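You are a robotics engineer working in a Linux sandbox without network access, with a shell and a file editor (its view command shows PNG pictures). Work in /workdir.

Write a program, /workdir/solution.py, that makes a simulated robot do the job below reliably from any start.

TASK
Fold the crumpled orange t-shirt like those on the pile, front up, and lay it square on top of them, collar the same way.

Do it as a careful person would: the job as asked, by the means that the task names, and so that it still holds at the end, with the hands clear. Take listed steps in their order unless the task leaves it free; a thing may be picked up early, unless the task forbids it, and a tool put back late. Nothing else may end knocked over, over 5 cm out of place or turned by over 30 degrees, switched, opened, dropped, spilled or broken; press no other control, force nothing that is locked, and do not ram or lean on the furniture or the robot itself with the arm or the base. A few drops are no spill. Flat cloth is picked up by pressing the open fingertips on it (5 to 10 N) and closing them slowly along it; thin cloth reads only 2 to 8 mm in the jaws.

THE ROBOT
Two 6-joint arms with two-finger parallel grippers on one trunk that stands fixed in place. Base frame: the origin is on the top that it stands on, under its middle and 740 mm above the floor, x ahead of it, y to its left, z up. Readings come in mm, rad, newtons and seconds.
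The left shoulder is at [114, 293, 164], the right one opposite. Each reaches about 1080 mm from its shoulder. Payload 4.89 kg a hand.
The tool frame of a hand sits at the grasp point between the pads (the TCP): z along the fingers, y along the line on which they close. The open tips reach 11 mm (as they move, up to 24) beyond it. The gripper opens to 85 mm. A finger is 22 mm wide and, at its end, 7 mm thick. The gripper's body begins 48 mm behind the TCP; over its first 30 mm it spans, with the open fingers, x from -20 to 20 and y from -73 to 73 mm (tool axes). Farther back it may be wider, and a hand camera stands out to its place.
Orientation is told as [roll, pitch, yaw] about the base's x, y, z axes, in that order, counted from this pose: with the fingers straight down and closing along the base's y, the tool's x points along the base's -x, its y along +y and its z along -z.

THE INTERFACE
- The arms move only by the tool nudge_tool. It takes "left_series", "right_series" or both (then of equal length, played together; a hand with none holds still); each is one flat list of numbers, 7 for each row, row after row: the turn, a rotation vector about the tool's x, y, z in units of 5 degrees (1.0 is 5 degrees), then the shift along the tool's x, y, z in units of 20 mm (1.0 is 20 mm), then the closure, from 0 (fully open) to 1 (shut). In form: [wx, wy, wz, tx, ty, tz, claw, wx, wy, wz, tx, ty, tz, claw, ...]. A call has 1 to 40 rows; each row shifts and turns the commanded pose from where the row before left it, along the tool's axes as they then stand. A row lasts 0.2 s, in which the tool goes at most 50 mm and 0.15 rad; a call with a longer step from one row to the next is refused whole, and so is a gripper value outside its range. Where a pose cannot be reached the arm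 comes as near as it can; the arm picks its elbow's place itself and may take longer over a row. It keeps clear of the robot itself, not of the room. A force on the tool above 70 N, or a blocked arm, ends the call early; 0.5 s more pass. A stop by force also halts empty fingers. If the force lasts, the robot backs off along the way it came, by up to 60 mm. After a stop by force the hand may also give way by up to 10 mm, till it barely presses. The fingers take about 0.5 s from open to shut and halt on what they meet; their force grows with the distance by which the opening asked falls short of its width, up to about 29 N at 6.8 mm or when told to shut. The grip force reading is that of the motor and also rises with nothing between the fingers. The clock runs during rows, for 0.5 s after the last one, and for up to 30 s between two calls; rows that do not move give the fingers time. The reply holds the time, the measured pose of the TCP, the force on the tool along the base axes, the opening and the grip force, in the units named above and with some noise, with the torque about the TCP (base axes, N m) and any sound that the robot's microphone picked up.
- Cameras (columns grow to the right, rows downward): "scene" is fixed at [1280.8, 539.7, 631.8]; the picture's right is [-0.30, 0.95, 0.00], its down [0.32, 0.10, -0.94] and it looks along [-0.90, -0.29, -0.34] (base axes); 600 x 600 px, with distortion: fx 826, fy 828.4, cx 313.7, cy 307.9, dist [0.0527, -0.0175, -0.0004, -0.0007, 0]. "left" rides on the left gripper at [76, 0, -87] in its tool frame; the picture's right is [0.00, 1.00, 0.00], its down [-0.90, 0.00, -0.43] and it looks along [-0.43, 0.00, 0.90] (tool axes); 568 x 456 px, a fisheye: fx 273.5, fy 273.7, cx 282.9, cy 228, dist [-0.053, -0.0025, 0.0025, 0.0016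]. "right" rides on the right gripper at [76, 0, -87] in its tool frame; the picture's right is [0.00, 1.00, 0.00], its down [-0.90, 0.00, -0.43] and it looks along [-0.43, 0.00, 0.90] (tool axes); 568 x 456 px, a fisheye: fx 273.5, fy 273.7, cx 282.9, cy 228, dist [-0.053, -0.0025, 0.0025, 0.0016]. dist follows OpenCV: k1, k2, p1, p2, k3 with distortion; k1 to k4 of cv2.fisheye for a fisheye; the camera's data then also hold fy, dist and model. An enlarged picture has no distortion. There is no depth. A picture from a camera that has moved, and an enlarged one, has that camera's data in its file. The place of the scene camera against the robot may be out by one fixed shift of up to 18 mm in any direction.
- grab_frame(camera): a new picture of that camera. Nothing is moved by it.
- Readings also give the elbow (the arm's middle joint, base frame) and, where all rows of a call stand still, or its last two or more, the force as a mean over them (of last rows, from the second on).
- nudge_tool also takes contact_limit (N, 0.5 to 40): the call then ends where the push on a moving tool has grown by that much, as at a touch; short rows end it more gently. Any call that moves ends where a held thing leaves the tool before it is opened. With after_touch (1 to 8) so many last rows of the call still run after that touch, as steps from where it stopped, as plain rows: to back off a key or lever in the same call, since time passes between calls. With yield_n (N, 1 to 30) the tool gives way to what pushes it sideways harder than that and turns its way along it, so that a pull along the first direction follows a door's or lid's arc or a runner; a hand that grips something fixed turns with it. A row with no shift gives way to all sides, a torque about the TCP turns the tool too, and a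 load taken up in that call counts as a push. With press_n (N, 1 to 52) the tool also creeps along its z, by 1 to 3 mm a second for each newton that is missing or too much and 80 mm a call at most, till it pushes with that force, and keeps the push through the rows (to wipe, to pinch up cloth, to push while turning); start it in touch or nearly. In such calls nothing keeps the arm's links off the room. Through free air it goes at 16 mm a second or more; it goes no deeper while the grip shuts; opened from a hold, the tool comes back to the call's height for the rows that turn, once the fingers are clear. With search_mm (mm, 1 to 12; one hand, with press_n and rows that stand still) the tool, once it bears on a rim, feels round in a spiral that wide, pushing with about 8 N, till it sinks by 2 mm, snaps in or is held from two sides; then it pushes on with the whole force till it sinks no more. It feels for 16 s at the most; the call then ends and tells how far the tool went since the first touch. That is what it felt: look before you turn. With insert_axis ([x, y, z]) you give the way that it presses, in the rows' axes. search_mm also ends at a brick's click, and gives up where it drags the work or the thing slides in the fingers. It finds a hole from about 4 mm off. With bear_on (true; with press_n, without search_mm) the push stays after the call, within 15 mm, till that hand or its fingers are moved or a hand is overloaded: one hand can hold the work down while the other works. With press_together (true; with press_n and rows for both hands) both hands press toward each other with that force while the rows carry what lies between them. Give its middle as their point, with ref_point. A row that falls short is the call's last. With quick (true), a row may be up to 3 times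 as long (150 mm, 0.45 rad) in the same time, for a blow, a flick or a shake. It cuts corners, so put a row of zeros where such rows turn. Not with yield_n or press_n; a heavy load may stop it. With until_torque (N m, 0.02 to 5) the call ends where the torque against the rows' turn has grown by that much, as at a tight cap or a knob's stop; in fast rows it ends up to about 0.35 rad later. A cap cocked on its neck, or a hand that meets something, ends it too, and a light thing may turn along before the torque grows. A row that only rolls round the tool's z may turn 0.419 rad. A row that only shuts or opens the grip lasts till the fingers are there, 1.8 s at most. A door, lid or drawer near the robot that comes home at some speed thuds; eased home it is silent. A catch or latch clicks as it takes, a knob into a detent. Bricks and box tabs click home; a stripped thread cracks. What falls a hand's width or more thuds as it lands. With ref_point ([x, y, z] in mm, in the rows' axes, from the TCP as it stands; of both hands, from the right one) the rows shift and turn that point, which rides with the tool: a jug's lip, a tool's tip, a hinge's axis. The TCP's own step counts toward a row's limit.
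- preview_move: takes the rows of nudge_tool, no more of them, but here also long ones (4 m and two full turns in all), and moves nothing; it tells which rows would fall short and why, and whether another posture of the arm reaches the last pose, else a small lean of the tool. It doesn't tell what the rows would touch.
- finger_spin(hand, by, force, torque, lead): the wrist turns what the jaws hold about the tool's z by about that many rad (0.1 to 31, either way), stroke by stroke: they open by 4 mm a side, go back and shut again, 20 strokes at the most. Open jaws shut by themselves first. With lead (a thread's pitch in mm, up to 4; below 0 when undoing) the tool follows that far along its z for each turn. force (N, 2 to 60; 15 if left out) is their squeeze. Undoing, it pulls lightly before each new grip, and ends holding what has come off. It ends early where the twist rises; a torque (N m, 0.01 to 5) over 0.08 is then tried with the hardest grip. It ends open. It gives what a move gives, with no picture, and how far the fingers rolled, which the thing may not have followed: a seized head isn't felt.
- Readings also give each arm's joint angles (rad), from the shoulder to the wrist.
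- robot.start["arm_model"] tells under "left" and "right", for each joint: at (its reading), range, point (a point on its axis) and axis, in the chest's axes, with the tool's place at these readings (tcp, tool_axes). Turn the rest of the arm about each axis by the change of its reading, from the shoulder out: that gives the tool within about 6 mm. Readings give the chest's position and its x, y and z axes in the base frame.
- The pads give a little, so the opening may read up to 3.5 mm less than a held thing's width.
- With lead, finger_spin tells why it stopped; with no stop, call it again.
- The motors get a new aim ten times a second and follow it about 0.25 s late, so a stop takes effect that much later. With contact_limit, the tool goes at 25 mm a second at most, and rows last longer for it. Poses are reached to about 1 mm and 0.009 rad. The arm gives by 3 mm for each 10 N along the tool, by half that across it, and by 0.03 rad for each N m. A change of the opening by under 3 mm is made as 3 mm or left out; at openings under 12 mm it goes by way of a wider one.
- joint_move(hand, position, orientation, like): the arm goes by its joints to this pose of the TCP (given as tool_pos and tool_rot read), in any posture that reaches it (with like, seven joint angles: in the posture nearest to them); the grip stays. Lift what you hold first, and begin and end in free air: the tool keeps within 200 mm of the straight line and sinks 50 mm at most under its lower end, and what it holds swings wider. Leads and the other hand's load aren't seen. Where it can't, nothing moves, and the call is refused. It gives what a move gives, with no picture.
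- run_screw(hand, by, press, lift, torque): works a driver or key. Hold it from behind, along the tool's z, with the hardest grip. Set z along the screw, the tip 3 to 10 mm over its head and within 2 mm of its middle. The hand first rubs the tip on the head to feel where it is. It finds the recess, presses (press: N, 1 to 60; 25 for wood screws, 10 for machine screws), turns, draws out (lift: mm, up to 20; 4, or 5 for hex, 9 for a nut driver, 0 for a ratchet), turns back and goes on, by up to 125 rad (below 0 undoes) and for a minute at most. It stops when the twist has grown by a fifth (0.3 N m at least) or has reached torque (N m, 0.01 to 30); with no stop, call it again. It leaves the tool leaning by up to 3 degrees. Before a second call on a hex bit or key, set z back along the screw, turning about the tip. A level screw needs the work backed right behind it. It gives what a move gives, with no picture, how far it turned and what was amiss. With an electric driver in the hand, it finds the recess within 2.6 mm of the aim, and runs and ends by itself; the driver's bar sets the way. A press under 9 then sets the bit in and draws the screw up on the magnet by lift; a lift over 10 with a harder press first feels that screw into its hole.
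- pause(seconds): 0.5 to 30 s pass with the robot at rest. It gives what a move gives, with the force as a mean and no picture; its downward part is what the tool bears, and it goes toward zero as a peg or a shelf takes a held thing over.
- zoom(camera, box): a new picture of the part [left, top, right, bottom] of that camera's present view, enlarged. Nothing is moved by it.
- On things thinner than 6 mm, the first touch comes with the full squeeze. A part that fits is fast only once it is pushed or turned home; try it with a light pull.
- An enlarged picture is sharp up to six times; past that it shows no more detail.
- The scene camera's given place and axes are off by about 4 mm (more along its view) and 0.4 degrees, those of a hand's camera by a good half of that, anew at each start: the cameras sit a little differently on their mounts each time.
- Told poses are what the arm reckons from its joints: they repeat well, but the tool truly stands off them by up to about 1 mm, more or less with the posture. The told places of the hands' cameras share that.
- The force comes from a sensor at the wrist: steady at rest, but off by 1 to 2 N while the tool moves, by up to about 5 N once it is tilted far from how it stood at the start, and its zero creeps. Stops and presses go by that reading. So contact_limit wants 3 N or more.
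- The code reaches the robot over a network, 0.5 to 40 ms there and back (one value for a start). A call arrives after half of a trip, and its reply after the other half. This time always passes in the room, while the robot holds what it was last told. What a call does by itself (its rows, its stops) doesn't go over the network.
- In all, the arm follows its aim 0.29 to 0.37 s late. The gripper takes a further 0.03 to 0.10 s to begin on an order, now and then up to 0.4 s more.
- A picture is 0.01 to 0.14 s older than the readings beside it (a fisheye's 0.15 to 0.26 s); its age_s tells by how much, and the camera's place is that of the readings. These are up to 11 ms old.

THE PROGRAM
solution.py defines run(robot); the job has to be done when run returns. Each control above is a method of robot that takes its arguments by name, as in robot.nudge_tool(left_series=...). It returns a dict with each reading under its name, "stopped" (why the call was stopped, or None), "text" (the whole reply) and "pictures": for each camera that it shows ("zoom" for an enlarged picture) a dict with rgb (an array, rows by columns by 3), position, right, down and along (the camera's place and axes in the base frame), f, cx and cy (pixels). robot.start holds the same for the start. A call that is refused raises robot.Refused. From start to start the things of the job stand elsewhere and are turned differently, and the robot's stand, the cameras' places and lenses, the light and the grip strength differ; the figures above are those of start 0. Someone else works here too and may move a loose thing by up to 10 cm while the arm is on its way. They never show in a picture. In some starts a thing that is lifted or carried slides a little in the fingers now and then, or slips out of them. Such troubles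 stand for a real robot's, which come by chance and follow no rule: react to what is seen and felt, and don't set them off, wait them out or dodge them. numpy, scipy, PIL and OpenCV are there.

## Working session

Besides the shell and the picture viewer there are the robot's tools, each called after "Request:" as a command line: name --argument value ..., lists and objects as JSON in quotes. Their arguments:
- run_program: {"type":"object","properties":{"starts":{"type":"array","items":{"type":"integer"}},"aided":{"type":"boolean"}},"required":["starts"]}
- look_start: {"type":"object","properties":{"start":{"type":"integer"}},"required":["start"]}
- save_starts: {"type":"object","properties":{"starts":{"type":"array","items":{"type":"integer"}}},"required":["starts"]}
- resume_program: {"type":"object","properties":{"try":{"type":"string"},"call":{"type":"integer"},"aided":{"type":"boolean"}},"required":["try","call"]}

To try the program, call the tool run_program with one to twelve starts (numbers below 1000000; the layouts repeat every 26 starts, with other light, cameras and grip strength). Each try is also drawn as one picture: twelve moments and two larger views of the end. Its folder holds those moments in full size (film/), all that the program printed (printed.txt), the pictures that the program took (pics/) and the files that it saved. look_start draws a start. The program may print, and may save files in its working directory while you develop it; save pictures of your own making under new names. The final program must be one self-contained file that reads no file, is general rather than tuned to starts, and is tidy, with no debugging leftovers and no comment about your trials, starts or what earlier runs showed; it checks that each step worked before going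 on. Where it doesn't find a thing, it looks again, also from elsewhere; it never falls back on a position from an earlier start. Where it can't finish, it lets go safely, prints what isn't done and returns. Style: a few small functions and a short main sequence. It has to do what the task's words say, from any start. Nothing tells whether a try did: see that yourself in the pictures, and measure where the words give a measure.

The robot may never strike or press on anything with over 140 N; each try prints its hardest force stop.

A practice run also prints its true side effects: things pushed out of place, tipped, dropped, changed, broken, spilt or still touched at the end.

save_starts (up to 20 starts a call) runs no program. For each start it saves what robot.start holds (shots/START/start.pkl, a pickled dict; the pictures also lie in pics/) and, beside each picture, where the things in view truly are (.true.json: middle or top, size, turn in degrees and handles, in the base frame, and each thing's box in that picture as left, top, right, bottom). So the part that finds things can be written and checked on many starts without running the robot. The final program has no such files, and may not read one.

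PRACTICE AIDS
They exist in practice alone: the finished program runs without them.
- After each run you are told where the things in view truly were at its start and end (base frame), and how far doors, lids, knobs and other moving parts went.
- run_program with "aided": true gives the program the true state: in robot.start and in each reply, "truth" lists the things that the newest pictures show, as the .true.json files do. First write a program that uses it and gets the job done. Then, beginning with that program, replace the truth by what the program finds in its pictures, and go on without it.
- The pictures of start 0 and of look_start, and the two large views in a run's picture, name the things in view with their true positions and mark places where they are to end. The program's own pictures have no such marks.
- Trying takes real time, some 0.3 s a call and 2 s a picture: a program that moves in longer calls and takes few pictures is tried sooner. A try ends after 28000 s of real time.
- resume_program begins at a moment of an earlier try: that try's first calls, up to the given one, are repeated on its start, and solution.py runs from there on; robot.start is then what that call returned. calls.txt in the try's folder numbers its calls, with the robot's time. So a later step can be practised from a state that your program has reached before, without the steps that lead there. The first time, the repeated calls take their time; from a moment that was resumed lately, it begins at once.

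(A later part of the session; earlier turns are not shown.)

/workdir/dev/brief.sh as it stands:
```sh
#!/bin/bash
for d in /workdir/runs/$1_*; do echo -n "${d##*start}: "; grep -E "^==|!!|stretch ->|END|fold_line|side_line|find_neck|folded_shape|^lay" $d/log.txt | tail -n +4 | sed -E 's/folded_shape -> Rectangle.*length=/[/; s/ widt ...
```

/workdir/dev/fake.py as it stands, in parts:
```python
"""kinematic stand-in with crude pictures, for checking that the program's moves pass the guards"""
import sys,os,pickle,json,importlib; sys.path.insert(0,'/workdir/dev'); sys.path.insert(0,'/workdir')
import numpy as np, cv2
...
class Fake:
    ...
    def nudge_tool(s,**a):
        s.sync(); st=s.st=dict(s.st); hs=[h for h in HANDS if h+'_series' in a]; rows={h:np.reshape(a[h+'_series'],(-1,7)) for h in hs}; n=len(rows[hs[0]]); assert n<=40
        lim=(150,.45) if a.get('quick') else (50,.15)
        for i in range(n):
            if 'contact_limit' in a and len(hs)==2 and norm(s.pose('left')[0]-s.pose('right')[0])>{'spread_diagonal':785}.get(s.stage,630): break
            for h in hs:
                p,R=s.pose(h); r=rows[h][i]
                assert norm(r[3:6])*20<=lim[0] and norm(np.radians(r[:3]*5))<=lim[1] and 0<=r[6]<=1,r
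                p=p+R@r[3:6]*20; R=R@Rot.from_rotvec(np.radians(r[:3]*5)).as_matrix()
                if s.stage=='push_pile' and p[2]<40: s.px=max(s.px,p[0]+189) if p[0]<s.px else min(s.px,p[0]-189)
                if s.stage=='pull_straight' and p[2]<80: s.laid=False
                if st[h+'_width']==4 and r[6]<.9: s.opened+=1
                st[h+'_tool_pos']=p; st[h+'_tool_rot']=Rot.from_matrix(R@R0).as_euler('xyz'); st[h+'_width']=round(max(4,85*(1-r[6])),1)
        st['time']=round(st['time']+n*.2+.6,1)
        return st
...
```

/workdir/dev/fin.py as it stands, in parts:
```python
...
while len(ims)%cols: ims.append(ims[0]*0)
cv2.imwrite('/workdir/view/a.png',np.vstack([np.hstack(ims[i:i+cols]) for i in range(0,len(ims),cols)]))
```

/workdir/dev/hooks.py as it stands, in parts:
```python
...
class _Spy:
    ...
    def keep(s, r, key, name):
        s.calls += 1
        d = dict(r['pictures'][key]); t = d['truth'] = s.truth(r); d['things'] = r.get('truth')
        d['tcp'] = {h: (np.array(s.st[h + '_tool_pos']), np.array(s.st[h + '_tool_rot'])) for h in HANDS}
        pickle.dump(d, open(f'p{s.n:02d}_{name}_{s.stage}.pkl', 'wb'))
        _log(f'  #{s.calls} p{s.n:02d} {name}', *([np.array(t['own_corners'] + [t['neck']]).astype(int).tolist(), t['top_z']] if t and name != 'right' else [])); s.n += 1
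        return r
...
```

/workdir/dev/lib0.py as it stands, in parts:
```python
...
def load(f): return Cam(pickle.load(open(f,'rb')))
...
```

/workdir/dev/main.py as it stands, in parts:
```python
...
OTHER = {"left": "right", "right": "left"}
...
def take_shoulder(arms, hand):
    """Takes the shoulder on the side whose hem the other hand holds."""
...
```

Request:
run_program --starts '[80,85,87,86,82,97,89,101,78,90,92,79]' --aided true

```text
start 80: the program ran to its end; ended at 265 s after 133 calls; force stops 0; side effects: ww tee is still touched; picture: runs/027_start80/film.png
truly, at the start (base frame, mm): orange t-shirt middle [240.0, 94.0, 41.0], its own corners (two of the hem, then the upper outer ends) [[271.0, 73.0, 2.0], [359.0, 106.0, 2.0], [243.0, 153.0, 1.0], [290.0, -47.0, 1.0]], the middle of its top edge [233.0, 102.0, 3.0], 14% lying open
truly, at the end (base frame, mm): orange t-shirt middle [264.0, -6.0, 59.0], its own corners (two of the hem, then the upper outer ends) [[376.0, 148.0, 2.0], [217.0, -30.0, 2.0], [364.0, 16.0, 11.0], [142.0, -74.0, 13.0]], the middle of its top edge [210.0, -75.0, 204.0], 18% lying open
truly, parts that move: lunch box lid turns from 0 (shut) to 105 (open) degrees: -0 at the start, -0 to -0 on the way, -0 at the end
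Setback: forced before take_side
Setback: the shoulders do not lie open
Setback: a fold did not come out square
Setback: the shoulders do not lie open
Not done: the shirt does not lie neatly folded on the pile.

start 85: the program ran to its end; ended at 268 s after 123 calls; force stops 0; side effects: none; picture: runs/027_start85/film.png
truly, at the start (base frame, mm): orange t-shirt middle [218.0, 92.0, 41.0], its own corners (two of the hem, then the upper outer ends) [[248.0, 70.0, 2.0], [338.0, 98.0, 2.0], [224.0, 151.0, 1.0], [260.0, -51.0, 1.0]], the middle of its top edge [211.0, 101.0, 3.0], 14% lying open
truly, at the end (base frame, mm): orange t-shirt middle [303.0, 58.0, 35.0], its own corners (two of the hem, then the upper outer ends) [[263.0, -31.0, 2.0], [397.0, 28.0, 4.0], [204.0, -57.0, 1.0], [318.0, 43.0, 16.0]], the middle of its top edge [200.0, 27.0, 6.0], 15% lying open
truly, parts that move: lunch box lid turns from 0 (shut) to 105 (open) degrees: -0 at the start, -0 to -0 on the way, -0 at the end
Setback: forced before draw_pile_near
Setback: the shirt's front does not show
Not done: the shirt does not lie neatly folded on the pile.

start 87: the program ran to its end; ended at 373 s after 184 calls; force stops 1, the hardest at 70 N; side effects: none; picture: runs/027_start87/film.png
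truly, at the start (base frame, mm): orange t-shirt middle [267.0, 93.0, 41.0], its own corners (two of the hem, then the upper outer ends) [[299.0, 74.0, 2.0], [386.0, 113.0, 2.0], [267.0, 153.0, 1.0], [326.0, -44.0, 1.0]], the middle of its top edge [260.0, 101.0, 3.0], 14% lying open
truly, at the end (base frame, mm): orange t-shirt middle [260.0, 18.0, 12.0], its own corners (two of the hem, then the upper outer ends) [[223.0, 147.0, 3.0], [332.0, 139.0, 4.0], [199.0, 87.0, 25.0], [329.0, 94.0, 16.0]], the middle of its top edge [263.0, 202.0, 2.0], 29% lying open; folded orange t-shirt middle [293.0, 670.0, 29.0], turned 90.0 degrees; folded orange t-shirt middle [273.0, 664.0, 9.0], turned 91.0 degrees
truly, parts that move: lunch box lid turns from 0 (shut) to 105 (open) degrees: -0 at the start, -0 to -0 on the way, -0 at the end
Setback: forced before lies_square
Setback: the shoulders do not lie open
Setback: a move was stopped: stopped in row 18 (left hand): the force on the tool passed its limit at 70 N (the readings are from after the stop); the commanded pose is now the measured one
Not done: the shirt does not lie neatly folded on the pile.

start 86: the program ran to its end; ended at 249 s after 126 calls; force stops 0; side effects: none; picture: runs/027_start86/film.png
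truly, at the start (base frame, mm): orange t-shirt middle [185.0, 113.0, 41.0], its own corners (two of the hem, then the upper outer ends) [[220.0, 103.0, 2.0], [295.0, 160.0, 2.0], [170.0, 171.0, 1.0], [274.0, -7.0, 1.0]], the middle of its top edge [176.0, 119.0, 3.0], 14% lying open; folded orange t-shirt middle [212.0, 724.0, 29.0], turned 91.0 degrees; folded orange t-shirt middle [194.0, 719.0, 9.0], turned 89.0 degrees
truly, at the end (base frame, mm): orange t-shirt middle [278.0, -70.0, 33.0], its own corners (two of the hem, then the upper outer ends) [[113.0, 62.0, 2.0], [392.0, -92.0, 18.0], [252.0, 87.0, 1.0], [263.0, -103.0, 32.0]], the middle of its top edge [220.0, -12.0, 16.0], 16% lying open
truly, parts that move: lunch box lid turns from 0 (shut) to 105 (open) degrees: -0 at the start, -0 to -0 on the way, -0 at the end
Setback: forced before take_cross_fold
Setback: the shoulders do not lie open
Setback: the shoulders do not lie open
Setback: the shoulders do not lie open
Setback: the shoulders do not lie open
Not done: the shirt does not lie neatly folded on the pile.

start 82: the program ran to its end; ended at 238 s after 142 calls; force stops 0; side effects: ww tee on the floor; picture: runs/027_start82/film.png
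truly, at the start (base frame, mm): orange t-shirt middle [155.0, 52.0, 41.0], its own corners (two of the hem, then the upper outer ends) [[189.0, 37.0, 2.0], [271.0, 83.0, 2.0], [148.0, 111.0, 1.0], [227.0, -79.0, 1.0]], the middle of its top edge [147.0, 59.0, 3.0], 14% lying open
truly, at the end (base frame, mm): orange t-shirt middle [367.0, 114.0, -721.0], its own corners (two of the hem, then the upper outer ends) [[190.0, 212.0, -738.0], [505.0, 339.0, -738.0], [535.0, 72.0, -719.0], [249.0, -205.0, -736.0]], the middle of its top edge [327.0, -85.0, -738.0], 34% lying open
Setback: the shoulders do not lie open
Setback: the shirt's side is not held by its ends
Setback: the shirt's side is not held by its ends
Setback: the fingers did not catch the hanging corner
Setback: the fingers did not catch the hanging corner
Given up: an arm has no room for a move
Not done: the shirt does not lie neatly folded on the pile.

start 97: the program ran to its end; ended at 196 s after 96 calls; force stops 0; side effects: none; picture: runs/027_start97/film.png
truly, at the start (base frame, mm): orange t-shirt middle [158.0, -2.0, 41.0], its own corners (two of the hem, then the upper outer ends) [[184.0, -28.0, 2.0], [277.0, -11.0, 2.0], [171.0, 56.0, 1.0], [181.0, -149.0, 1.0]], the middle of its top edge [152.0, 8.0, 3.0], 14% lying open
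truly, at the end (base frame, mm): orange t-shirt middle [190.0, 670.0, 56.0], its own corners (two of the hem, then the upper outer ends) [[86.0, 638.0, 44.0], [91.0, 708.0, 51.0], [126.0, 602.0, 83.0], [140.0, 738.0, 62.0]], the middle of its top edge [35.0, 657.0, 41.0], 25% lying open; folded orange t-shirt middle [174.0, 667.0, 29.0], turned 92.0 degrees; folded orange t-shirt middle [165.0, 665.0, 9.0], turned 91.0 degrees
The shirt lies folded on the pile.

start 89: the program ran to its end; ended at 246 s after 168 calls; force stops 0; side effects: none; picture: runs/027_start89/film.png
truly, at the start (base frame, mm): orange t-shirt middle [187.0, -9.0, 41.0], its own corners (two of the hem, then the upper outer ends) [[149.0, -10.0, 2.0], [96.0, -87.0, 2.0], [218.0, -59.0, 1.0], [65.0, 78.0, 1.0]], the middle of its top edge [197.0, -11.0, 3.0], 14% lying open
truly, at the end (base frame, mm): orange t-shirt middle [380.0, -186.0, 31.0], its own corners (two of the hem, then the upper outer ends) [[415.0, -65.0, 16.0], [580.0, -149.0, 13.0], [359.0, -192.0, 15.0], [270.0, -237.0, 1.0]], the middle of its top edge [371.0, -161.0, 2.0], 17% lying open
truly, parts that move: lunch box lid turns from 0 (shut) to 105 (open) degrees: -0 at the start, -0 to -0 on the way, -0 at the end
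Setback: the shoulders do not lie open
Setback: the fingers did not catch the hanging corner
Setback: the fingers did not catch the hanging corner
Setback: the fingers did not catch the hanging corner
Setback: the fingers did not catch the hanging corner
Setback: the fingers did not catch the hanging corner
Given up: an arm has no room for a move
Not done: the shirt does not lie neatly folded on the pile.

start 101: the program ran to its end; ended at 271 s after 140 calls; force stops 1, the hardest at 70 N; side effects: ww pile was pushed out of place; picture: runs/027_start101/film.png
truly, at the start (base frame, mm): orange t-shirt middle [189.0, 17.0, 41.0], its own corners (two of the hem, then the upper outer ends) [[154.0, 30.0, 2.0], [75.0, -23.0, 2.0], [200.0, -42.0, 1.0], [107.0, 142.0, 1.0]], the middle of its top edge [197.0, 11.0, 3.0], 14% lying open
truly, at the end (base frame, mm): orange t-shirt middle [251.0, 30.0, 14.0], its own corners (two of the hem, then the upper outer ends) [[195.0, 149.0, 1.0], [332.0, 133.0, 2.0], [203.0, 86.0, 34.0], [275.0, 125.0, 21.0]], the middle of its top edge [261.0, 207.0, 2.0], 28% lying open; folded orange t-shirt middle [235.0, -673.0, 29.0], turned -89.0 degrees; folded orange t-shirt middle [219.0, -669.0, 9.0], turned -91.0 degrees
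truly, parts that move: lunch box lid turns from 0 (shut) to 105 (open) degrees: -0 at the start, -0 to -0 on the way, -0 at the end
Setback: the shoulders do not lie open
Setback: the shoulders do not lie open
Setback: a move was stopped: stopped in row 23 (right hand): the force on the tool passed its limit at 70 N (the readings are from after the stop); the commanded pose is now the measured one
Given up: the pile is not back in its place
Not done: the shirt does not lie neatly folded on the pile.

start 78: the program ran to its end; ended at 205 s after 97 calls; force stops 0; side effects: none; picture: runs/027_start78/film.png
truly, at the start (base frame, mm): orange t-shirt middle [235.0, 122.0, 41.0], its own corners (two of the hem, then the upper outer ends) [[269.0, 109.0, 2.0], [349.0, 159.0, 2.0], [225.0, 181.0, 1.0], [313.0, -5.0, 1.0]], the middle of its top edge [226.0, 129.0, 3.0], 14% lying open
truly, at the end (base frame, mm): orange t-shirt middle [227.0, 709.0, 52.0], its own corners (two of the hem, then the upper outer ends) [[83.0, 614.0, 52.0], [88.0, 732.0, 52.0], [156.0, 647.0, 51.0], [174.0, 758.0, 70.0]], the middle of its top edge [61.0, 710.0, 41.0], 27% lying open; folded orange t-shirt middle [213.0, 713.0, 29.0], turned 96.0 degrees; folded orange t-shirt middle [205.0, 702.0, 9.0], turned 93.0 degrees
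truly, parts that move: lunch box lid turns from 0 (shut) to 105 (open) degrees: -0 at the start, -0 to -0 on the way, -0 at the end
The shirt lies folded on the pile.

start 90: the program ran to its end; ended at 251 s after 128 calls; force stops 1, the hardest at 70 N; side effects: ww tee on the floor; ww pile was pushed out of place; ww pile was pushed out of place; picture: runs/027_start90/film.png
truly, at the start (base frame, mm): orange t-shirt middle [208.0, 132.0, 41.0], its own corners (two of the hem, then the upper outer ends) [[243.0, 122.0, 2.0], [318.0, 180.0, 2.0], [192.0, 190.0, 1.0], [298.0, 13.0, 1.0]], the middle of its top edge [199.0, 138.0, 3.0], 14% lying open; folded orange t-shirt middle [212.0, 724.0, 29.0], turned 91.0 degrees; folded orange t-shirt middle [194.0, 719.0, 9.0], turned 89.0 degrees
truly, at the end (base frame, mm): orange t-shirt middle [453.0, 166.0, -727.0], its own corners (two of the hem, then the upper outer ends) [[520.0, 325.0, -730.0], [160.0, 201.0, -738.0], [404.0, 239.0, -720.0], [495.0, 239.0, -727.0]], the middle of its top edge [479.0, 336.0, -738.0], 38% lying open
truly, parts that move: lunch box lid turns from 0 (shut) to 105 (open) degrees: -0 at the start, -0 to -0 on the way, -0 at the end
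Setback: the pile's end does not show
Setback: a move was refused: the controller broke the call off; the robot may have moved
Setback: an arm fell short
Setback: the hanging shirt is not in sight
Setback: the hanging shirt is not in sight
Setback: the hanging shirt is not in sight
Setback: the hanging shirt is not in sight
Setback: the hanging shirt is not in sight
Given up: a move was stopped: stopped in row 4 (right hand): the force on the tool passed its limit at 70 N (the readings are from after the stop); the commanded pose is now the measured one
Not done: the shirt does not lie neatly folded on the pile.

start 92: the program ran to its end; ended at 198 s after 97 calls; force stops 0; side effects: none; picture: runs/027_start92/film.png
truly, at the start (base frame, mm): orange t-shirt middle [178.0, 135.0, 41.0], its own corners (two of the hem, then the upper outer ends) [[212.0, 122.0, 2.0], [292.0, 172.0, 2.0], [168.0, 194.0, 1.0], [256.0, 8.0, 1.0]], the middle of its top edge [169.0, 142.0, 3.0], 14% lying open; folded orange t-shirt middle [212.0, 724.0, 29.0], turned 91.0 degrees; folded orange t-shirt middle [194.0, 719.0, 9.0], turned 89.0 degrees
truly, at the end (base frame, mm): orange t-shirt middle [231.0, 725.0, 51.0], its own corners (two of the hem, then the upper outer ends) [[81.0, 666.0, 48.0], [107.0, 791.0, 50.0], [137.0, 682.0, 47.0], [188.0, 786.0, 64.0]], the middle of its top edge [69.0, 735.0, 41.0], 27% lying open; folded orange t-shirt middle [185.0, 722.0, 29.0], turned 91.0 degrees; folded orange t-shirt middle [203.0, 722.0, 9.0], turned 87.0 degrees
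truly, parts that move: lunch box lid turns from 0 (shut) to 105 (open) degrees: -0 at the start, -0 to -0 on the way, -0 at the end
The shirt lies folded on the pile.

start 79: the program ran to its end; ended at 194 s after 96 calls; force stops 0; side effects: none; picture: runs/027_start79/film.png
truly, at the start (base frame, mm): orange t-shirt middle [245.0, 21.0, 41.0], its own corners (two of the hem, then the upper outer ends) [[281.0, 12.0, 2.0], [353.0, 74.0, 2.0], [227.0, 77.0, 1.0], [342.0, -94.0, 1.0]], the middle of its top edge [236.0, 26.0, 3.0], 14% lying open
truly, at the end (base frame, mm): orange t-shirt middle [264.0, 712.0, 52.0], its own corners (two of the hem, then the upper outer ends) [[138.0, 653.0, 50.0], [131.0, 736.0, 49.0], [201.0, 639.0, 53.0], [203.0, 774.0, 64.0]], the middle of its top edge [87.0, 703.0, 41.0], 27% lying open; folded orange t-shirt middle [251.0, 714.0, 29.0], turned 95.0 degrees; folded orange t-shirt middle [244.0, 704.0, 9.0], turned 93.0 degrees
truly, parts that move: lunch box lid turns from 0 (shut) to 105 (open) degrees: -0 at the start, -0 to -0 on the way, -0 at the end
The shirt lies folded on the pile.
```

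```bash
cd /workdir; bash dev/brief.sh 027 1700 | sed -E 's/(\[[0-9.,]+\); )\[[0-9.,]+\);/\1/g; s/the shoulders do not lie open/SHOULDERS/g; s/lay_yoke;take_shou;//g; s/spread_di/SD/g; s/( !! a place is out of reach;)+/ reach;/g'
```

```text
101: SD; 797.1; (([304., 82.]), (142), (4.1)); !! SHOULDERS;SD; 825.6; (([ 320., -234.]), (-166), (4.4)); !! SHOULDERS;SD; 821.4; (([268., 88.]), (140), (2.2)); 636.3;lay_open;take_side; side_line; 629.7;lay_open;take_side; side_line; 596.3;lay_open;take_side; side_line; 631.4;lay_open;take_side; fold_line; 640.4;fold_side;take_cros; [675.7,259.2);fold_half;draw_pile; [353.9,275.9);push_pile; !! a move was stopped: stopped in row 23 (right hand): the force on t;clear_up;push_pile; !! the pile is not back in its place;finish;inspect;END 270.9;

78: SD; 805.2; (([218., -78.]), (-148), (2.1)); 636.9;lay_open;take_side; fold_line; 648.4;fold_side;take_cros; [685.8,257.9);fold_half;draw_pile; [353.6,282.1);push_pile; [353.4,282.0);take_pack; [346.2,298.0);lay_on_pi;push_pile;pull_stra;lies_squa;pat_smoot;clear_up;push_pile;finish;inspect;END 205.1;

79: SD; 791.5; (([226., -90.]), (-146), (4.4)); 638.3;lay_open;take_side; fold_line; 647.1;fold_side;take_cros; [659.6,255.9);fold_half;draw_pile; [351.7,279.9);push_pile; [354.2,279.7);take_pack; [355.7,274.1);lay_on_pi;push_pile;pull_stra;lies_squa;pat_smoot;clear_up;push_pile;finish;inspect;END 194.2;

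80: SD; 794.4; (([232., -58.]), (-150), (2.0)); 624.4;lay_open; !! forced before take_side;pick_up;SD; 823.4; (([206., -26.]), (170), (7.5)); !! SHOULDERS;SD; 827.8; (([296., -20.]), (-142), (1.3)); 599.3;lay_open;take_side; side_line; 639.6;lay_open;take_side; fold_line; 712.0;fold_side;take_cros; [728.5,275.1); !! a fold did not come out square;pick_up;SD; 753.6; (([384., 74.]), (158), (7.3)); !! SHOULDERS;clear_up;put_down;finish;END 264.7;

82: SD; 792.9; (([ 210., -142.]), (-138), (4.5)); !! SHOULDERS;SD; 823.7; (([184., 58.]), (156), (4.7)); 512.7; !! the shirt's side is not held by its ends;SD; 827.4; (([ 196., -144.]), (-170), (7.2)); 494.8; !! the shirt's side is not held by its ends;SD; 518.8;SD;clear_up;put_down; reach; !! an arm has no room for a move ('left', 'fore', -14, '5/14', array(;finish;END 237.9;

85: SD; 806.3; (([240., -54.]), (-146), (1.7)); 618.4;lay_open;take_side; fold_line; 643.1;fold_side;take_cros; [665.4,257.3);fold_half; !! forced before draw_pile_near;pick_up;SD; 786.5; (([256., -58.]), (-164), (4.8)); 581.4;lay_open;take_side; side_line; 706.8;lay_open;take_side; side_line; 587.0;lay_open;take_side; side_line; 705.3;lay_open;take_side; side_line; 715.9;clear_up;put_down;finish;END 267.9;

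86: SD; 794.6; (([ 206., -106.]), (-150), (3.4)); 636.5;lay_open;take_side; fold_line; 642.4;fold_side; !! forced before take_cross_fold;pick_up;SD; 753.4; (([332., 266.]), (162), (4.5)); !! SHOULDERS;SD; 811.6; (([ 316., -198.]), (-162), (4.8)); !! SHOULDERS;SD; 821.6; (([320., 134.]), (164), (5.3)); !! SHOULDERS;SD; 820.5; (([290., -36.]), (-154), (5.0)); !! SHOULDERS;clear_up;put_down;finish;END 248.9;

87: SD; 791.6; (([230., -54.]), (-148), (1.7)); 610.3;lay_open;take_side; fold_line; 643.6;fold_side;take_cros; [672.7,256.6);fold_half;draw_pile; [350.0,277.2);push_pile; [358.6,278.0);take_pack; [346.5,289.4);lay_on_pi;push_pile;pull_stra; !! forced before lies_square;pick_up;SD; 656.3; 803.7; (([ 308., -246.]), (-170), (3.9)); !! SHOULDERS;SD; 817.0; (([270., 24.]), (146), (1.2)); 608.2;lay_open;take_side; side_line; 634.2;lay_open;take_side; fold_line; 649.8;fold_side;take_cros; [667.1,256.7);fold_half;draw_pile; [349.5,277.1);push_pile; !! a move was stopped: stopped in row 18 (left hand): the force on th;clear_up;push_pile;finish;inspect;END 372.6;

89: SD; 682.1; 822.8; (([260., 0.]), (156), (1.9)); !! SHOULDERS;SD;SD;SD;SD;SD;clear_up;put_down; reach; !! an arm has no room for a move ('right', 'fore', -13, '5/14', array;finish;END 246.1;

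90: SD; 801.3; (([224., -60.]), (-148), (1.7)); 609.6;lay_open;take_side; fold_line; 646.3;fold_side;take_cros; [669.8,258.1);fold_half;draw_pile; [351.4,278.1);push_pile; [350.5,278.4);take_pack; [360.7,281.8);lay_on_pi;push_pile; !! the pile's end does not show;pick_up;SD; !! an arm fell short;SD;SD;SD;SD;SD;clear_up;put_down; reach; !! an arm has no room for a move ('left', 'fore', -12, '5/14', array(;finish;inspect; !! a move was stopped: stopped in row 4 (right hand): the force on th;END 250.6;

92: SD; 798.7; (([234., -76.]), (-148), (4.1)); 620.2;lay_open;take_side; fold_line; 644.2;fold_side;take_cros; [672.1,255.0);fold_half;draw_pile; [351.7,278.3);push_pile; [351.8,279.7);take_pack; [353.3,286.6);lay_on_pi;push_pile;pull_stra;lies_squa;pat_smoot;clear_up;push_pile;finish;inspect;END 197.7;

97: SD; 811.1; (([224., -56.]), (-146), (3.2)); 623.0;lay_open;take_side; fold_line; 651.3;fold_side;take_cros; [665.9,261.2);fold_half;draw_pile; [353.3,281.2);push_pile; [371.2,280.9);take_pack; [368.1,283.2);lay_on_pi;push_pile;pull_stra;lies_squa;pat_smoot;clear_up;push_pile;finish;inspect;END 195.8;
```

```bash
cd /workdir; for k in 90 92; do echo "--- $k"; sed -n '/== draw_pile_near/,/== spread_d/p' runs/027_start$k/log.txt | grep -vE 'right$|fill' | cut -c1-175 | head -48; done; python - <<'EOF'
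import glob,pickle
for r in (78,90,92,79,97,87,101):
    print(r)
    for f in sorted(glob.glob(f'runs/027_start{r}/p*.pkl')):
        d=pickle.load(open(f,'rb')); P=[(t['centre'],t['yaw']) for t in d['things'] or [] if 'folded' in t['name']]
        if P and ('push' in f or 'lies' in f ): print('  ',f.split('/')[-1],P)
EOF
python dev/judge.py '027_start78,027_start92,027_start79,027_start97'
```

```text
--- 90
== draw_pile_near
  #56 mv13 t=111.0 r=1771 L[360 721 442] F[-0.3 -1.1  0.5] w85.2 
  #57 p16 left [[320, -154, 7], [221, -149, 3], [330, -94, 10], [210, -102, 25], [272, -210, 2]] 38.0
  folded_shape -> Rectangle(centre=([216.8, 722.7]), collar=([-1., -0.]), length=351.4, width=278.1)
== push_pile
  #58 mv24 t=116.8 r=1780 L[137 728 159] F[-0.4 -0.1 -0.7] w85.2 
  #59 mv8 t=119.0 r=1785 L[479 714 440] F[-0.3  0.1  1.2] w85.2 
  #60 p17 left [[320, -154, 7], [221, -149, 3], [330, -94, 10], [210, -102, 25], [272, -210, 2]] 38.0
  folded_shape -> Rectangle(centre=([354.7, 721.7]), collar=([-1. , -0.1]), length=350.5, width=278.4)
== take_packet
  #61 mv9 t=121.7 r=1790 L[378 191 430] F[ 0.5 -0.5  0.9] w85.2 R[ 381 -191  430] F[0.4 0.  0.4] w85.2 
  #62 p18 left [[320, -154, 7], [221, -149, 3], [330, -94, 10], [210, -102, 25], [272, -210, 2]] 38.0
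  folded_shape -> Rectangle(centre=([259.6, -42.5]), collar=([ 0.1, -1. ]), length=360.7, width=281.8)
  #64 mv11 t=125.1 r=1816 L[ 166 -108   21] F[ 0.  -0.1  2.2] w85.2 R[372 -90  22] F[ 0.4 -0.7  1.8] w85.2 
  #65 mv6 t=126.9 r=1891 L[ 168 -109   33] F[0.9 0.5 4.4] w24.4 R[377 -91  34] F[-1.  1.  5.] w26.4 
  #66 mv1 t=128.4 r=1972 L[ 168 -110   33] F[ 2.7  2.1 10. ] w14.4 R[376 -92  34] F[-0.3  1.9  9.4] w18.0 
  take_packet -> (Rectangle(centre=([259.6, -42.5]), collar=([ 0.1, -1. ]), length=360.7, width=281.8), {'left': (68.2), 'right': (64.1)})
== lay_on_pile
  #67 mv33 t=135.7 r=2285 L[366 822 295] F[ 0.2 -4.5  0.3] w13.2 R[368 602 270] F[ 2.1  7.3 -4.5] w14.8 
  #68 mv13 t=139.4 r=2454 L[222 817  95] F[ 0.9 -5.8  2.1] w12.8 R[227 596  90] F[ 1.2  6.3 -2.5] w14.8 
  #69 mv8 t=141.7 r=2526 L[271 820 200] F[ 1.  -1.7  1.5] w60.0 R[258 548 180] F[ 1.9  1.9 -2.5] w60.8 
  #70 mv10 t=145.2 r=2531 R[451   1 428] F[-0.2 -0.7  0.2] w85.2 
== push_pile
  #71 mv34 t=152.7 r=2586 L[462 720 160] F[-0.2 -0.2 -0.1] w83.6 
  #72 mv12 t=155.8 r=2590 L[400 724 440] F[ 0.1 -0.8  1.1] w83.6 
  #73 p20 left [[82, 652, 5], [75, 752, 9], [68, 640, 54], [56, 753, 51], [116, 699, 2]] 89.0
  !! the pile's end does not show
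== pick_up
  #74 mv9 t=159.2 r=2597 L[380 190 430] F[-0.3 -0.5  0.5] w83.6 R[ 379 -192  430] F[ 0.8 -0.2  0. ] w85.2 
  #75 p21 left [[82, 652, 5], [75, 752, 9], [68, 640, 54], [56, 753, 51], [116, 699, 2]] 89.0
  #77 mv3 t=160.8 r=2603 L[430 240 470] F[-0.5 -0.6  0.5] w83.6 R[ 430 -239  470] F[ 0.5 -0.2 -0.1] w85.2 
  #78 p23 left [[82, 652, 5], [75, 752, 9], [68, 640, 54], [56, 753, 51], [116, 699, 2]] 89.0
  #80 mv8 t=163.5 r=2610 L[398 722 439] F[ 0.  -0.8  0.9] w83.6 
  #81 p25 left [[82, 652, 5], [75, 752, 9], [68, 640, 54], [56, 753, 51], [116, 699, 2]] 89.0
  #82 mv4 t=165.2 r=2614 R[ 450 -500  420] F[ 0.6  0.8 -0.4] w85.2 
  #83 mv8 t=167.5 r=2638 L[189 711  70] F[-0.6 -0.4  2.3] w60.4 
  #84 mv6 t=169.3 r=2708 L[191 710  72] F[-1.4 -2.2  3.8] w10.0 
  #85 mv1 t=170.1 r=2732 L[190 710  71] F[-1.1 -1.   5. ] w10.0 
  pick_up -> left
== spread_diagonal
--- 92
== draw_pile_near
  #56 mv13 t=109.9 r=1700 L[359 721 438] F[-0.1 -0.8 -0.2] w84.7 
  #57 p16 left [[318, -131, 1], [215, -162, 2], [311, -142, 22], [204, -111, 26], [268, -219, 2]] 42.0
  folded_shape -> Rectangle(centre=([216.4, 721.7]), collar=([-1., -0.]), length=351.7, width=278.3)
== push_pile
  #58 mv24 t=115.6 r=1711 L[134 728 159] F[-0.1  0.2 -0.1] w84.7 
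  #59 mv8 t=117.8 r=1718 L[478 712 440] F[ 0.1 -0.7 -0.2] w84.7 
  #60 p17 left [[318, -131, 1], [215, -162, 2], [311, -142, 22], [204, -111, 26], [268, -219, 2]] 42.0
  folded_shape -> Rectangle(centre=([350.8, 719.2]), collar=([-1., -0.]), length=351.8, width=279.7)
== take_packet
  #61 mv9 t=120.5 r=1723 L[381 190 430] F[ 0.2  0.1 -0.2] w84.7 R[ 378 -190  430] F[ 0.7  0.2 -0.7] w84.7 
  #62 p18 left [[318, -131, 1], [215, -162, 2], [311, -142, 22], [204, -111, 26], [268, -219, 2]] 42.0
  folded_shape -> Rectangle(centre=([257.1, -64.2]), collar=([ 0.1, -1. ]), length=353.3, width=286.6)
  #64 mv11 t=123.7 r=1750 L[ 160 -125   22] F[0.  0.  2.9] w85.3 R[ 373 -112   23] F[ 0.2 -0.8  1.5] w84.7 
  #65 mv6 t=126.3 r=1881 L[ 162 -124   34] F[1.8 1.8 7.8] w13.9 R[ 375 -113   34] F[-1.8 -0.8  8.7] w15.0 
  #66 mv1 t=127.1 r=1923 L[ 162 -124   33] F[ 3.6  3.6 14.4] w14.3 R[ 375 -113   34] F[-1.1 -1.1 12.3] w14.3 
  take_packet -> (Rectangle(centre=([257.1, -64.2]), collar=([ 0.1, -1. ]), length=353.3, width=286.6), {'left': (65.3), 'right': (61.4)})
== lay_on_pile
  #67 mv33 t=134.4 r=2287 L[356 824 276] F[ 0.9 -6.1  0.7] w13.6 R[365 597 264] F[-2.6  5.6  1.5] w13.6 
  #68 mv13 t=138.0 r=2487 L[216 818 100] F[-1.  -6.  -0.5] w13.3 R[223 594  91] F[-3.1  3.3  1.7] w13.3 
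  #69 mv9 t=140.5 r=2553 L[254 820 216] F[ 0.  -1.3 -1.2] w59.8 R[257 546 180] F[-2.9 -1.6  1.3] w59.8 
  #70 mv10 t=143.9 r=2557 R[449   1 432] F[-0.2 -0.2  0.1] w85.3 
== push_pile
  #71 mv33 t=151.2 r=2630 L[463 716 159] F[ 0.4 -0.4 -0.5] w84.0 
  #72 mv12 t=154.2 r=2633 L[399 723 440] F[ 0.5 -0.3 -0.4] w84.0 
  #73 p20 left [[99, 636, 17], [73, 752, 5], [58, 645, 16], [59, 753, 57], [94, 704, 2]] 82.0
  pile_under -> Rectangle(centre=([285.3, 728.5]), collar=([-1., 0.]), length=351.8, width=279.7)
== pull_straight
  #74 mv3 t=155.6 r=2638 L[426 728 440] F[ 0.2 -0.2 -0.2] w84.0 
  #75 p21 left [[99, 636, 17], [73, 752, 5], [58, 645, 16], [59, 753, 57], [94, 704, 2]] 82.0
  #76 mv13 t=160.0 r=2683 L[246 814  71] F[0.7 0.1 1.3] w50.3 R[269 578  65] F[-2.8 -1.4  2.3] w50.0 
  #77 mv6 t=162.1 r=2763 L[246 813  73] F[ 1.6 -3.8  7.5] w6.5 R[269 576  64] F[-1.9 -0.8  3.9] w4.8 
  #78 mv13 t=165.6 r=2885 L[447 827  74] F[-1.6 -2.8  1.3] w6.5 R[437 572  70] F[-3.5  3.1  2.8] w4.8 
  #79 mv9 t=168.0 r=2934 L[445 797 195] F[ 0.7  0.  -1.1] w59.8 R[441 521 169] F[-2.3 -0.3  2.6] w59.8 
  #80 mv9 t=170.6 r=2937 R[450   0 432] F[ 0.  -0.1 -0.7] w85.3 
== lies_square
  #81 mv8 t=172.8 r=2939 L[425 730 441] F[ 0.5 -0.5 -0.5] w84.7 
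  #82 p22 left [[160, 658, 47], [181, 785, 56], [216, 676, 47], [264, 782, 64], [147, 728, 41]] 81.0
  lies_square -> True
== pat_smooth
  #83 mv40 t=181.6 r=3022 L[436 619  72] F[ 0.5 -1.   3.7] w40.1 
  #84 mv2 t=182.6 r=3042 L[433 618 120] F[ 0.  -0.6 -0.7] w39.4 
== clear_up
== push_pile
  #85 mv28 t=188.8 r=3093 L[423 740 161] F[-0.1 -0.4 -0.4] w85.3 
  #86 mv12 t=191.8 r=3096 L[356 722 440] F[ 0.5 -0.5 -0.2] w85.3 
  #87 p23 left [[81, 666, 48], [107, 791, 50], [137, 682, 47], [188, 786, 64], [69, 735, 41]] 75.0
== finish
78
   p17_left_push_pile.pkl [([338.0, 721.0, 29.0], 93.0)]
   p20_left_push_pile.pkl [([258.0, 716.0, 29.0], 95.0)]
   p22_left_lies_square.pkl [([258.0, 716.0, 29.0], 95.0), ([249.0, 706.0, 9.0], 92.0)]
   p23_left_push_pile.pkl [([213.0, 713.0, 29.0], 96.0)]
90
   p17_left_push_pile.pkl [([349.0, 721.0, 31.0], 92.0)]
   p20_left_push_pile.pkl [([258.0, 716.0, 32.0], 94.0), ([329.0, 715.0, -20.0], 89.0)]
92
   p17_left_push_pile.pkl [([345.0, 720.0, 30.0], 92.0)]
   p20_left_push_pile.pkl [([262.0, 718.0, 29.0], 93.0), ([281.0, 716.0, 9.0], 89.0)]
   p22_left_lies_square.pkl [([262.0, 718.0, 29.0], 93.0)]
   p23_left_push_pile.pkl [([185.0, 722.0, 29.0], 91.0)]
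79
   p17_left_push_pile.pkl [([367.0, 722.0, 29.0], 93.0)]
   p20_left_push_pile.pkl [([251.0, 714.0, 29.0], 95.0)]
   p22_left_lies_square.pkl [([251.0, 714.0, 29.0], 95.0), ([244.0, 704.0, 9.0], 93.0)]
   p23_left_push_pile.pkl [([251.0, 714.0, 29.0], 95.0)]
97
   p17_left_push_pile.pkl [([289.0, 672.0, 29.0], 91.0)]
   p20_left_push_pile.pkl [([289.0, 672.0, 29.0], 91.0)]
   p22_left_lies_square.pkl [([289.0, 672.0, 29.0], 91.0)]
   p23_left_push_pile.pkl [([174.0, 667.0, 29.0], 92.0)]
87
   p17_left_push_pile.pkl [([399.0, 679.0, 29.0], 92.0)]
   p20_left_push_pile.pkl [([280.0, 670.0, 29.0], 94.0)]
   p45_left_push_pile.pkl [([293.0, 670.0, 29.0], 90.0)]
101
   p34_right_push_pile.pkl [([235.0, -673.0, 29.0], -89.0), ([219.0, -669.0, 9.0], -91.0)]
78 342x299 top +3 end -11 sides +13 +6 median sides [ 6. -5.] fill 0.90 top_z 75.0
92 400x298 top -5 end +55 sides +3 +15 median sides [-2.  3.] fill 0.84 top_z 75.0
79 355x277 top +13 end -8 sides +0 -3 median sides [-3. -6.] fill 0.92 top_z 74.0
97 341x294 top -2 end -7 sides -3 +17 median sides [-8.  1.] fill 0.88 top_z 93.0
```

View /workdir/view/b.png

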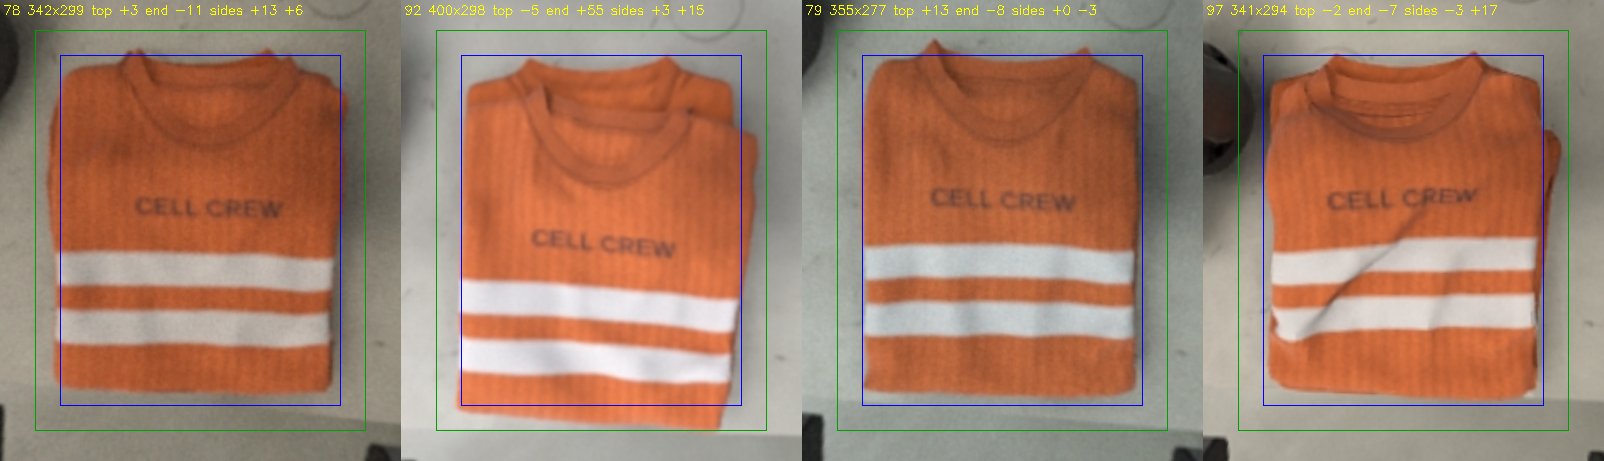

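```bash
cd /workdir; for k in 87 101; do echo "--- $k"; grep -B7 -A9 'passed its limit' runs/027_start$k/log.txt | cut -c1-170|head -20; done; echo --- 90; sed -n '/#85 /,/#100 /p' runs/027_start90/log.txt | cut -c1-200; echo --- 89;  sed -n '/#44 /,/#72 /p' runs/027_start89/log.txt | cut -c1-170; tail -12 runs/027_start80/log.txt | cut -c1-170
```

```text
--- 87
  #168 mv25 t=353.2 r=4778 L[ 359 -141   34] F[0.7 2.8 8.4] w6.8 R[ 164 -133   34] F[0.3 2.4 7.2] w4.8 
  #169 mv7 t=355.3 r=4796 L[ 389 -142  123] F[1.2 0.2 0. ] w40.5 R[ 184 -135  128] F[-0.1 -0.5 -0.6] w40.8 
== draw_pile_near
  #170 mv15 t=358.9 r=4799 L[411 669 440] F[ 0.8  0.  -0.3] w85.2 
  #171 p44 left [[223, 147, 3], [332, 139, 4], [199, 87, 25], [329, 94, 16], [263, 202, 2]] 38.0
  folded_shape -> Rectangle(centre=([283. , 668.9]), collar=([-1. , -0.1]), length=349.5, width=277.1)
== push_pile
  #172 mv28 t=363.0 r=4804 L[ 54 674  30] F[ 1.4 -0.2  0.1] w85.2 stopped in row 18 (left hand): the force on the tool passed its limit at 70 N (the reading
  !! a move was stopped: stopped in row 18 (left hand): the force on the tool passed its limit at 70 N (the readings are from after the stop); the commanded pose is now t
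== clear_up
== push_pile
  #173 mv12 t=366.1 r=4808 L[425 672 438] F[ 0.7  0.3 -0.1] w85.2 
  #174 p45 left [[223, 147, 3], [332, 139, 4], [199, 87, 25], [329, 94, 16], [263, 202, 2]] 38.0
== finish
  #175 mv9 t=368.7 r=4812 R[519 330 250] F[ 0.  -4.5  1.2] w85.2 
== inspect
  #176 mv3 t=369.9 r=4813 L[474 668 400] F[0.5 0.3 0.1] w85.2 
  #177 p46 left [[223, 147, 3], [332, 139, 4], [199, 87, 25], [329, 94, 16], [263, 202, 2]] 38.0
--- 101
  #123 mv25 t=249.9 r=3694 L[ 355 -127   33] F[0.7 2.5 6.7] w6.4 R[ 164 -122   32] F[1.  2.8 4.2] w3.2 
  #124 mv7 t=252.0 r=3724 L[ 385 -128  123] F[ 0.2 -0.1 -1.9] w40.4 R[ 184 -122  129] F[0.4 0.9 1.2] w40.4 
== draw_pile_near
  #125 mv12 t=255.1 r=3727 R[ 343 -671  440] F[0.7 0.5 0.8] w85.2 
  #126 p33 right
  folded_shape -> Rectangle(centre=([ 139., -672.]), collar=([1., 0.]), length=353.9, width=275.9)
== push_pile
  #127 mv31 t=260.4 r=3737 R[  34 -679   30] F[-2.4 -1.1  2.1] w86.8 stopped in row 23 (right hand): the force on the tool passed its limit at 70 N (the readin
  !! a move was stopped: stopped in row 23 (right hand): the force on the tool passed its limit at 70 N (the readings are from after the stop); the commanded pose is now 
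== clear_up
== push_pile
  #128 mv10 t=263.1 r=3740 R[ 340 -670  439] F[0.2 0.2 0.5] w85.2 
  #129 p34 right
  !! the pile is not back in its place
== finish
  #130 mv5 t=265.2 r=3744 L[ 400 -150  300] F[ 0.6  0.2 -1.6] w85.2 
== inspect
  #131 mv3 t=266.5 r=3745 R[ 380 -672  400] F[1.2 0.8 1.5] w85.2 
--- 90
  #85 mv1 t=170.1 r=2732 L[190 710  71] F[-1.1 -1.   5. ] w10.0 
  pick_up -> left
== spread_diagonal
  #86 mv3 t=171.4 r=2780 L[191 710 178] F[-1.1  0.1 -1.2] w9.6 
  #87 mv7 t=181.2 r=3395 R[ 515 -103  375] F[ 1.2  1.8 -1.9] w40.4 
  !! an arm fell short
  #88 mv7 t=183.2 r=3439 R[ 548 -147  438] F[ 0.6  2.8 -2.5] w40.4 
  #89 mv9 t=185.7 r=3492 R[ 451 -500  420] F[ 0.3 -0.1 -0.5] w85.2 
== spread_diagonal
  #90 mv20 t=190.3 r=3591 L[ 320  164 1020] F[ 0.7  0.9 -7.2] w8.4 R[460 -29 332] F[ 1.9  2.  -2.5] w85.2 
  #91 mv2 t=191.3 r=3613 R[461 -29 334] F[ 1.9  1.6 -2.9] w85.2 
  #92 p26 right
  #93 mv3 t=192.8 r=3646 R[353 -73 333] F[ 2.3  3.1 -2.6] w85.2 
  #94 p27 right
  #95 mv7 t=195.3 r=3702 R[ 361 -128  398] F[ 2.   3.3 -2.3] w40.0 
  #96 mv8 t=197.8 r=3743 R[ 451 -500  419] F[ 1.8  0.4 -0.5] w85.2 
== spread_diagonal
  #97 mv20 t=202.4 r=3818 L[ 320  165 1020] F[ 0.6  1.2 -7.8] w8.4 R[461 -29 333] F[ 1.4  2.  -1.9] w85.2 
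  #98 mv2 t=203.4 r=3833 R[461 -29 334] F[ 1.2  1.9 -2.4] w85.2 
  #99 p28 right
  #100 mv3 t=204.7 r=3859 R[353 -73 333] F[ 2.1  3.  -2.8] w85.2 
--- 89
  #44 mv8 t=75.1 r=1250 L[339 130 400] F[ 0.4  0.1 -0.3] w85.1 
  #45 p14 left [[303, -264, 23], [337, -335, 410], [308, -307, 1], [318, 215, 8], [253, -5, 2]] 438.0
  find_neck -> (([260., 0.]), np.int64(156), (1.9))
  !! the shoulders do not lie open
  #46 mv7 t=77.5 r=1286 L[355 130 497] F[ 0.6 -0.2 -0.8] w40.3 
  #47 mv5 t=79.2 r=1312 L[449 500 420] F[0.1 0.3 0.3] w85.1 
== spread_diagonal
  #48 mv29 t=85.8 r=1424 L[463  30 331] F[-0.1 -1.6 -1.2] w85.1 R[ 318 -164 1020] F[-3.1  2.1 -3.6] w3.0 
  #49 mv2 t=86.9 r=1439 L[459  30 334] F[ 0.1 -1.9 -1.7] w85.1 
  #50 p15 left [[346, -89, 592], [322, -183, 1032], [339, -137, 495], [291, -183, 231], [343, -206, 336]] 1040.0
  #51 mv3 t=88.2 r=1459 L[351  73 334] F[-1.4 -2.3 -0.5] w85.1 
  #52 p16 left [[355, -100, 591], [322, -183, 1032], [346, -148, 495], [292, -192, 231], [336, -218, 337]] 1040.0
  lowest_corner -> [ 184. -357.7 235.8]
  #53 mv8 t=90.7 r=1495 L[ 178 -255  228] F[-1.2 -2.  -1. ] w85.1 
  #54 p17 left [[336, -86, 593], [322, -183, 1032], [354, -135, 495], [287, -219, 236], [370, -184, 336]] 1040.0
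  #55 mv1 t=92.3 r=1518 L[ 177 -255  228] F[-1.1 -1.7 -0.5] w85.1 
  #56 mv8 t=94.6 r=1554 L[460  30 334] F[ 0.1 -2.1 -1.6] w85.1 
  #57 p18 left [[312, -100, 593], [322, -183, 1032], [345, -147, 495], [281, -227, 232], [327, -198, 336]] 1040.0
  #58 mv3 t=96.0 r=1576 L[351  73 333] F[-0.2 -2.1 -0.5] w85.1 
  #59 p19 left [[338, -100, 589], [322, -183, 1032], [340, -159, 494], [265, -182, 231], [304, -197, 336]] 1040.0
  lowest_corner -> [ 174.3 -364.4 231.8]
  #60 mv9 t=98.5 r=1619 L[ 168 -261  226] F[-1.3 -2.1 -0.5] w85.1 
  #61 p20 left [[324, -103, 591], [322, -184, 1032], [359, -143, 495], [327, -205, 232], [369, -169, 335]] 1040.0
  #62 mv1 t=100.2 r=1645 L[ 170 -262  224] F[-1.6 -2.2 -0.7] w85.1 
  #63 mv8 t=102.6 r=1683 L[459  31 334] F[-0.4 -2.6 -1.5] w85.1 
  #64 p21 left [[312, -88, 593], [322, -183, 1032], [345, -154, 494], [290, -205, 230], [319, -169, 334]] 1040.0
  #65 mv3 t=103.9 r=1703 L[352  73 332] F[-1.2 -2.2 -0.4] w85.1 
  #66 p22 left [[340, -103, 589], [322, -183, 1032], [335, -164, 494], [251, -180, 232], [299, -190, 337]] 1041.0
  lowest_corner -> [ 175.9 -364.7 223.6]
  #67 mv9 t=106.5 r=1742 L[ 170 -261  216] F[-1.1 -1.8 -0.9] w85.1 
  #68 p23 left [[313, -119, 591], [322, -183, 1032], [345, -145, 493], [338, -177, 229], [326, -147, 334]] 1040.0
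  #69 mv1 t=108.0 r=1762 L[ 170 -261  216] F[-1.2 -2.  -0.8] w85.1 
  #70 mv7 t=110.2 r=1782 L[ 167 -205  276] F[-1.3 -2.2 -0.7] w39.9 
  #71 mv13 t=113.5 r=1841 L[453 498 422] F[ 0.3 -0.5  0.2] w85.1 
== spread_diagonal
  #72 mv20 t=118.3 r=1904 L[462  30 332] F[ 0.  -1.8 -1.8] w85.1 R[ 320 -165 1020] F[-3.6  2.4 -3.7] w3.0 
  #128 p33 left [[265, -143, 5], [423, 75, 5], [294, -260, 42], [359, -314, 385], [394, -271, 385]] 461.0
  find_neck -> (([384., 74.]), np.int64(158), (7.3))
  !! the shoulders do not lie open
== clear_up
  #129 mv7 t=254.9 r=3876 L[357 130 498] F[ 0.6  0.5 -0.3] w40.0 
  #130 mv5 t=256.6 r=3895 L[449 500 419] F[ 0.2  0.3 -0.1] w85.2 
== put_down
  #131 mv14 t=260.0 r=3939 R[ 220 -101  880] F[-1.4 -0.5 -1.4] w3.6 
  #132 mv10 t=262.6 r=3973 R[188 -39 129] F[ 0.5 -0.3 -0.9] w3.6 
  #133 mv7 t=264.7 r=3991 R[188 -39 230] F[-0.1 -0.1 -1.3] w40.0 
== finish
END 264.7
```

```bash
cd /workdir; cat > dev/yoke.py <<'EOF'
import sys,glob,pickle; sys.path.insert(0,'/workdir/dev')
from main import *
np.set_printoptions(suppress=True,precision=0,linewidth=200)
ims=[]
for r in sys.argv[1].split(','):
  for f in sorted(glob.glob(f'/workdir/runs/{r}/*take_shoulder.pkl'))[int(sys.argv[2]):]:
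    d=pickle.load(open(f,'rb')); t=d['truth']; h='left' if '_left_' in f else 'right'
    print(f.split('/')[-2][4:],f.split('/')[-1][:5],d['tcp'][OTHER[h]][0],'neck',np.array(t['neck']),np.array(t['own_corners']).astype(int).tolist())
    im=cv2.resize(d['rgb'][40:290,:,::-1],None,fx=.7,fy=.7).copy(); cv2.putText(im,f.split('/')[-2][9:]+f.split('/')[-1][:5],(3,14),0,.5,(0,255,255),1); ims.append(im)
while len(ims)%4: ims.append(ims[0]*0)
cv2.imwrite('/workdir/view/a.png',np.vstack([np.hstack(ims[i:i+4]) for i in range(0,len(ims),4)]))
EOF
python dev/yoke.py 027_start80,027_start85,027_start86,027_start87,027_start101,027_start89,027_start82 0
```

```text
start80 p11_r [364. 303. 406.] neck [230. -62.   2.] [[335, 291, 14], [378, 333, 373], [224, 267, 1], [360, -246, 4]]
start80 p17_l [ 365. -316.  420.] neck [ 298. -361.  113.] [[314, 227, 6], [291, -118, 6], [365, -340, 421], [185, -51, 2]]
start80 p21_r [364. 318. 421.] neck [285. -12.   7.] [[364, 353, 417], [287, 288, 22], [388, -201, 12], [245, 286, 1]]
start80 p33_l [ 366. -284.  388.] neck [ 394. -271.  385.] [[265, -143, 5], [423, 75, 5], [294, -260, 42], [359, -314, 385]]
start85 p11_r [365. 309. 412.] neck [237. -50.   2.] [[290, 268, 21], [375, 332, 398], [235, 290, 1], [363, -237, 7]]
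start85 p21_r [363. 298. 402.] neck [ 369. -180.    6.] [[391, 351, 2], [359, 319, 396], [238, 149, 1], [235, -181, 4]]
start86 p11_r [341. 303. 407.] neck [187. -84.   2.] [[333, 238, 2], [341, 315, 380], [199, 203, 1], [347, -293, 8]]
start86 p19_l [ 341. -285.  387.] neck [ 315. -337.  104.] [[316, 253, 4], [275, -16, 7], [347, -313, 375], [143, -58, 2]]
start86 p23_r [341. 310. 414.] neck [286.   6.   2.] [[341, 337, 383], [290, 271, 37], [340, -211, 7], [265, 299, 1]]
start86 p27_l [ 339. -316.  418.] neck [ 318. -352.  155.] [[332, 212, 2], [336, -133, 2], [341, -344, 416], [204, -109, 2]]
start86 p31_r [340. 315. 418.] neck [282. -29.   2.] [[341, 344, 412], [354, 311, 2], [391, -223, 11], [260, 305, 2]]
start87 p11_r [365. 301. 405.] neck [229. -54.   2.] [[287, 267, 18], [368, 340, 396], [216, 277, 1], [362, -250, 5]]
start87 p33_r [363. 307. 410.] neck [332. 357. 103.] [[326, 64, 7], [320, -258, 7], [169, 74, 1], [370, 331, 418]]
start87 p37_l [ 364. -313.  417.] neck [267.  23.   2.] [[306, -289, 21], [373, -342, 402], [213, -286, 1], [383, 212, 13]]
start101 p11_l [ 347. -305.  407.] neck [278.  56.  12.] [[283, -179, 8], [356, -327, 405], [267, -252, 1], [295, 232, 1]]
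start101 p18_r [347. 317. 420.] neck [268. 326. 114.] [[339, 119, 2], [329, -247, 3], [156, 33, 2], [345, 340, 417]]
start101 p22_l [ 346. -314.  419.] neck [252.  66.  11.] [[338, -340, 10], [337, -339, 388], [195, -260, 1], [407, 216, 2]]
start89 p14_l [ 347. -316.  419.] neck [253.  -5.   2.] [[303, -264, 23], [337, -335, 410], [308, -307, 1], [318, 215, 8]]
start82 p11_r [255. 303. 405.] neck [152. -49.  26.] [[260, 267, 2], [259, 317, 390], [128, 223, 1], [227, -261, 18]]
start82 p15_l [ 254. -317.  418.] neck [ 217. -359.  180.] [[191, -69, 5], [252, 212, 15], [151, -101, 1], [249, -334, 361]]
start82 p19_r [255. 319. 421.] neck [239. -40.  15.] [[240, 348, 11], [260, 329, 393], [199, 214, 1], [221, -201, 1]]
```

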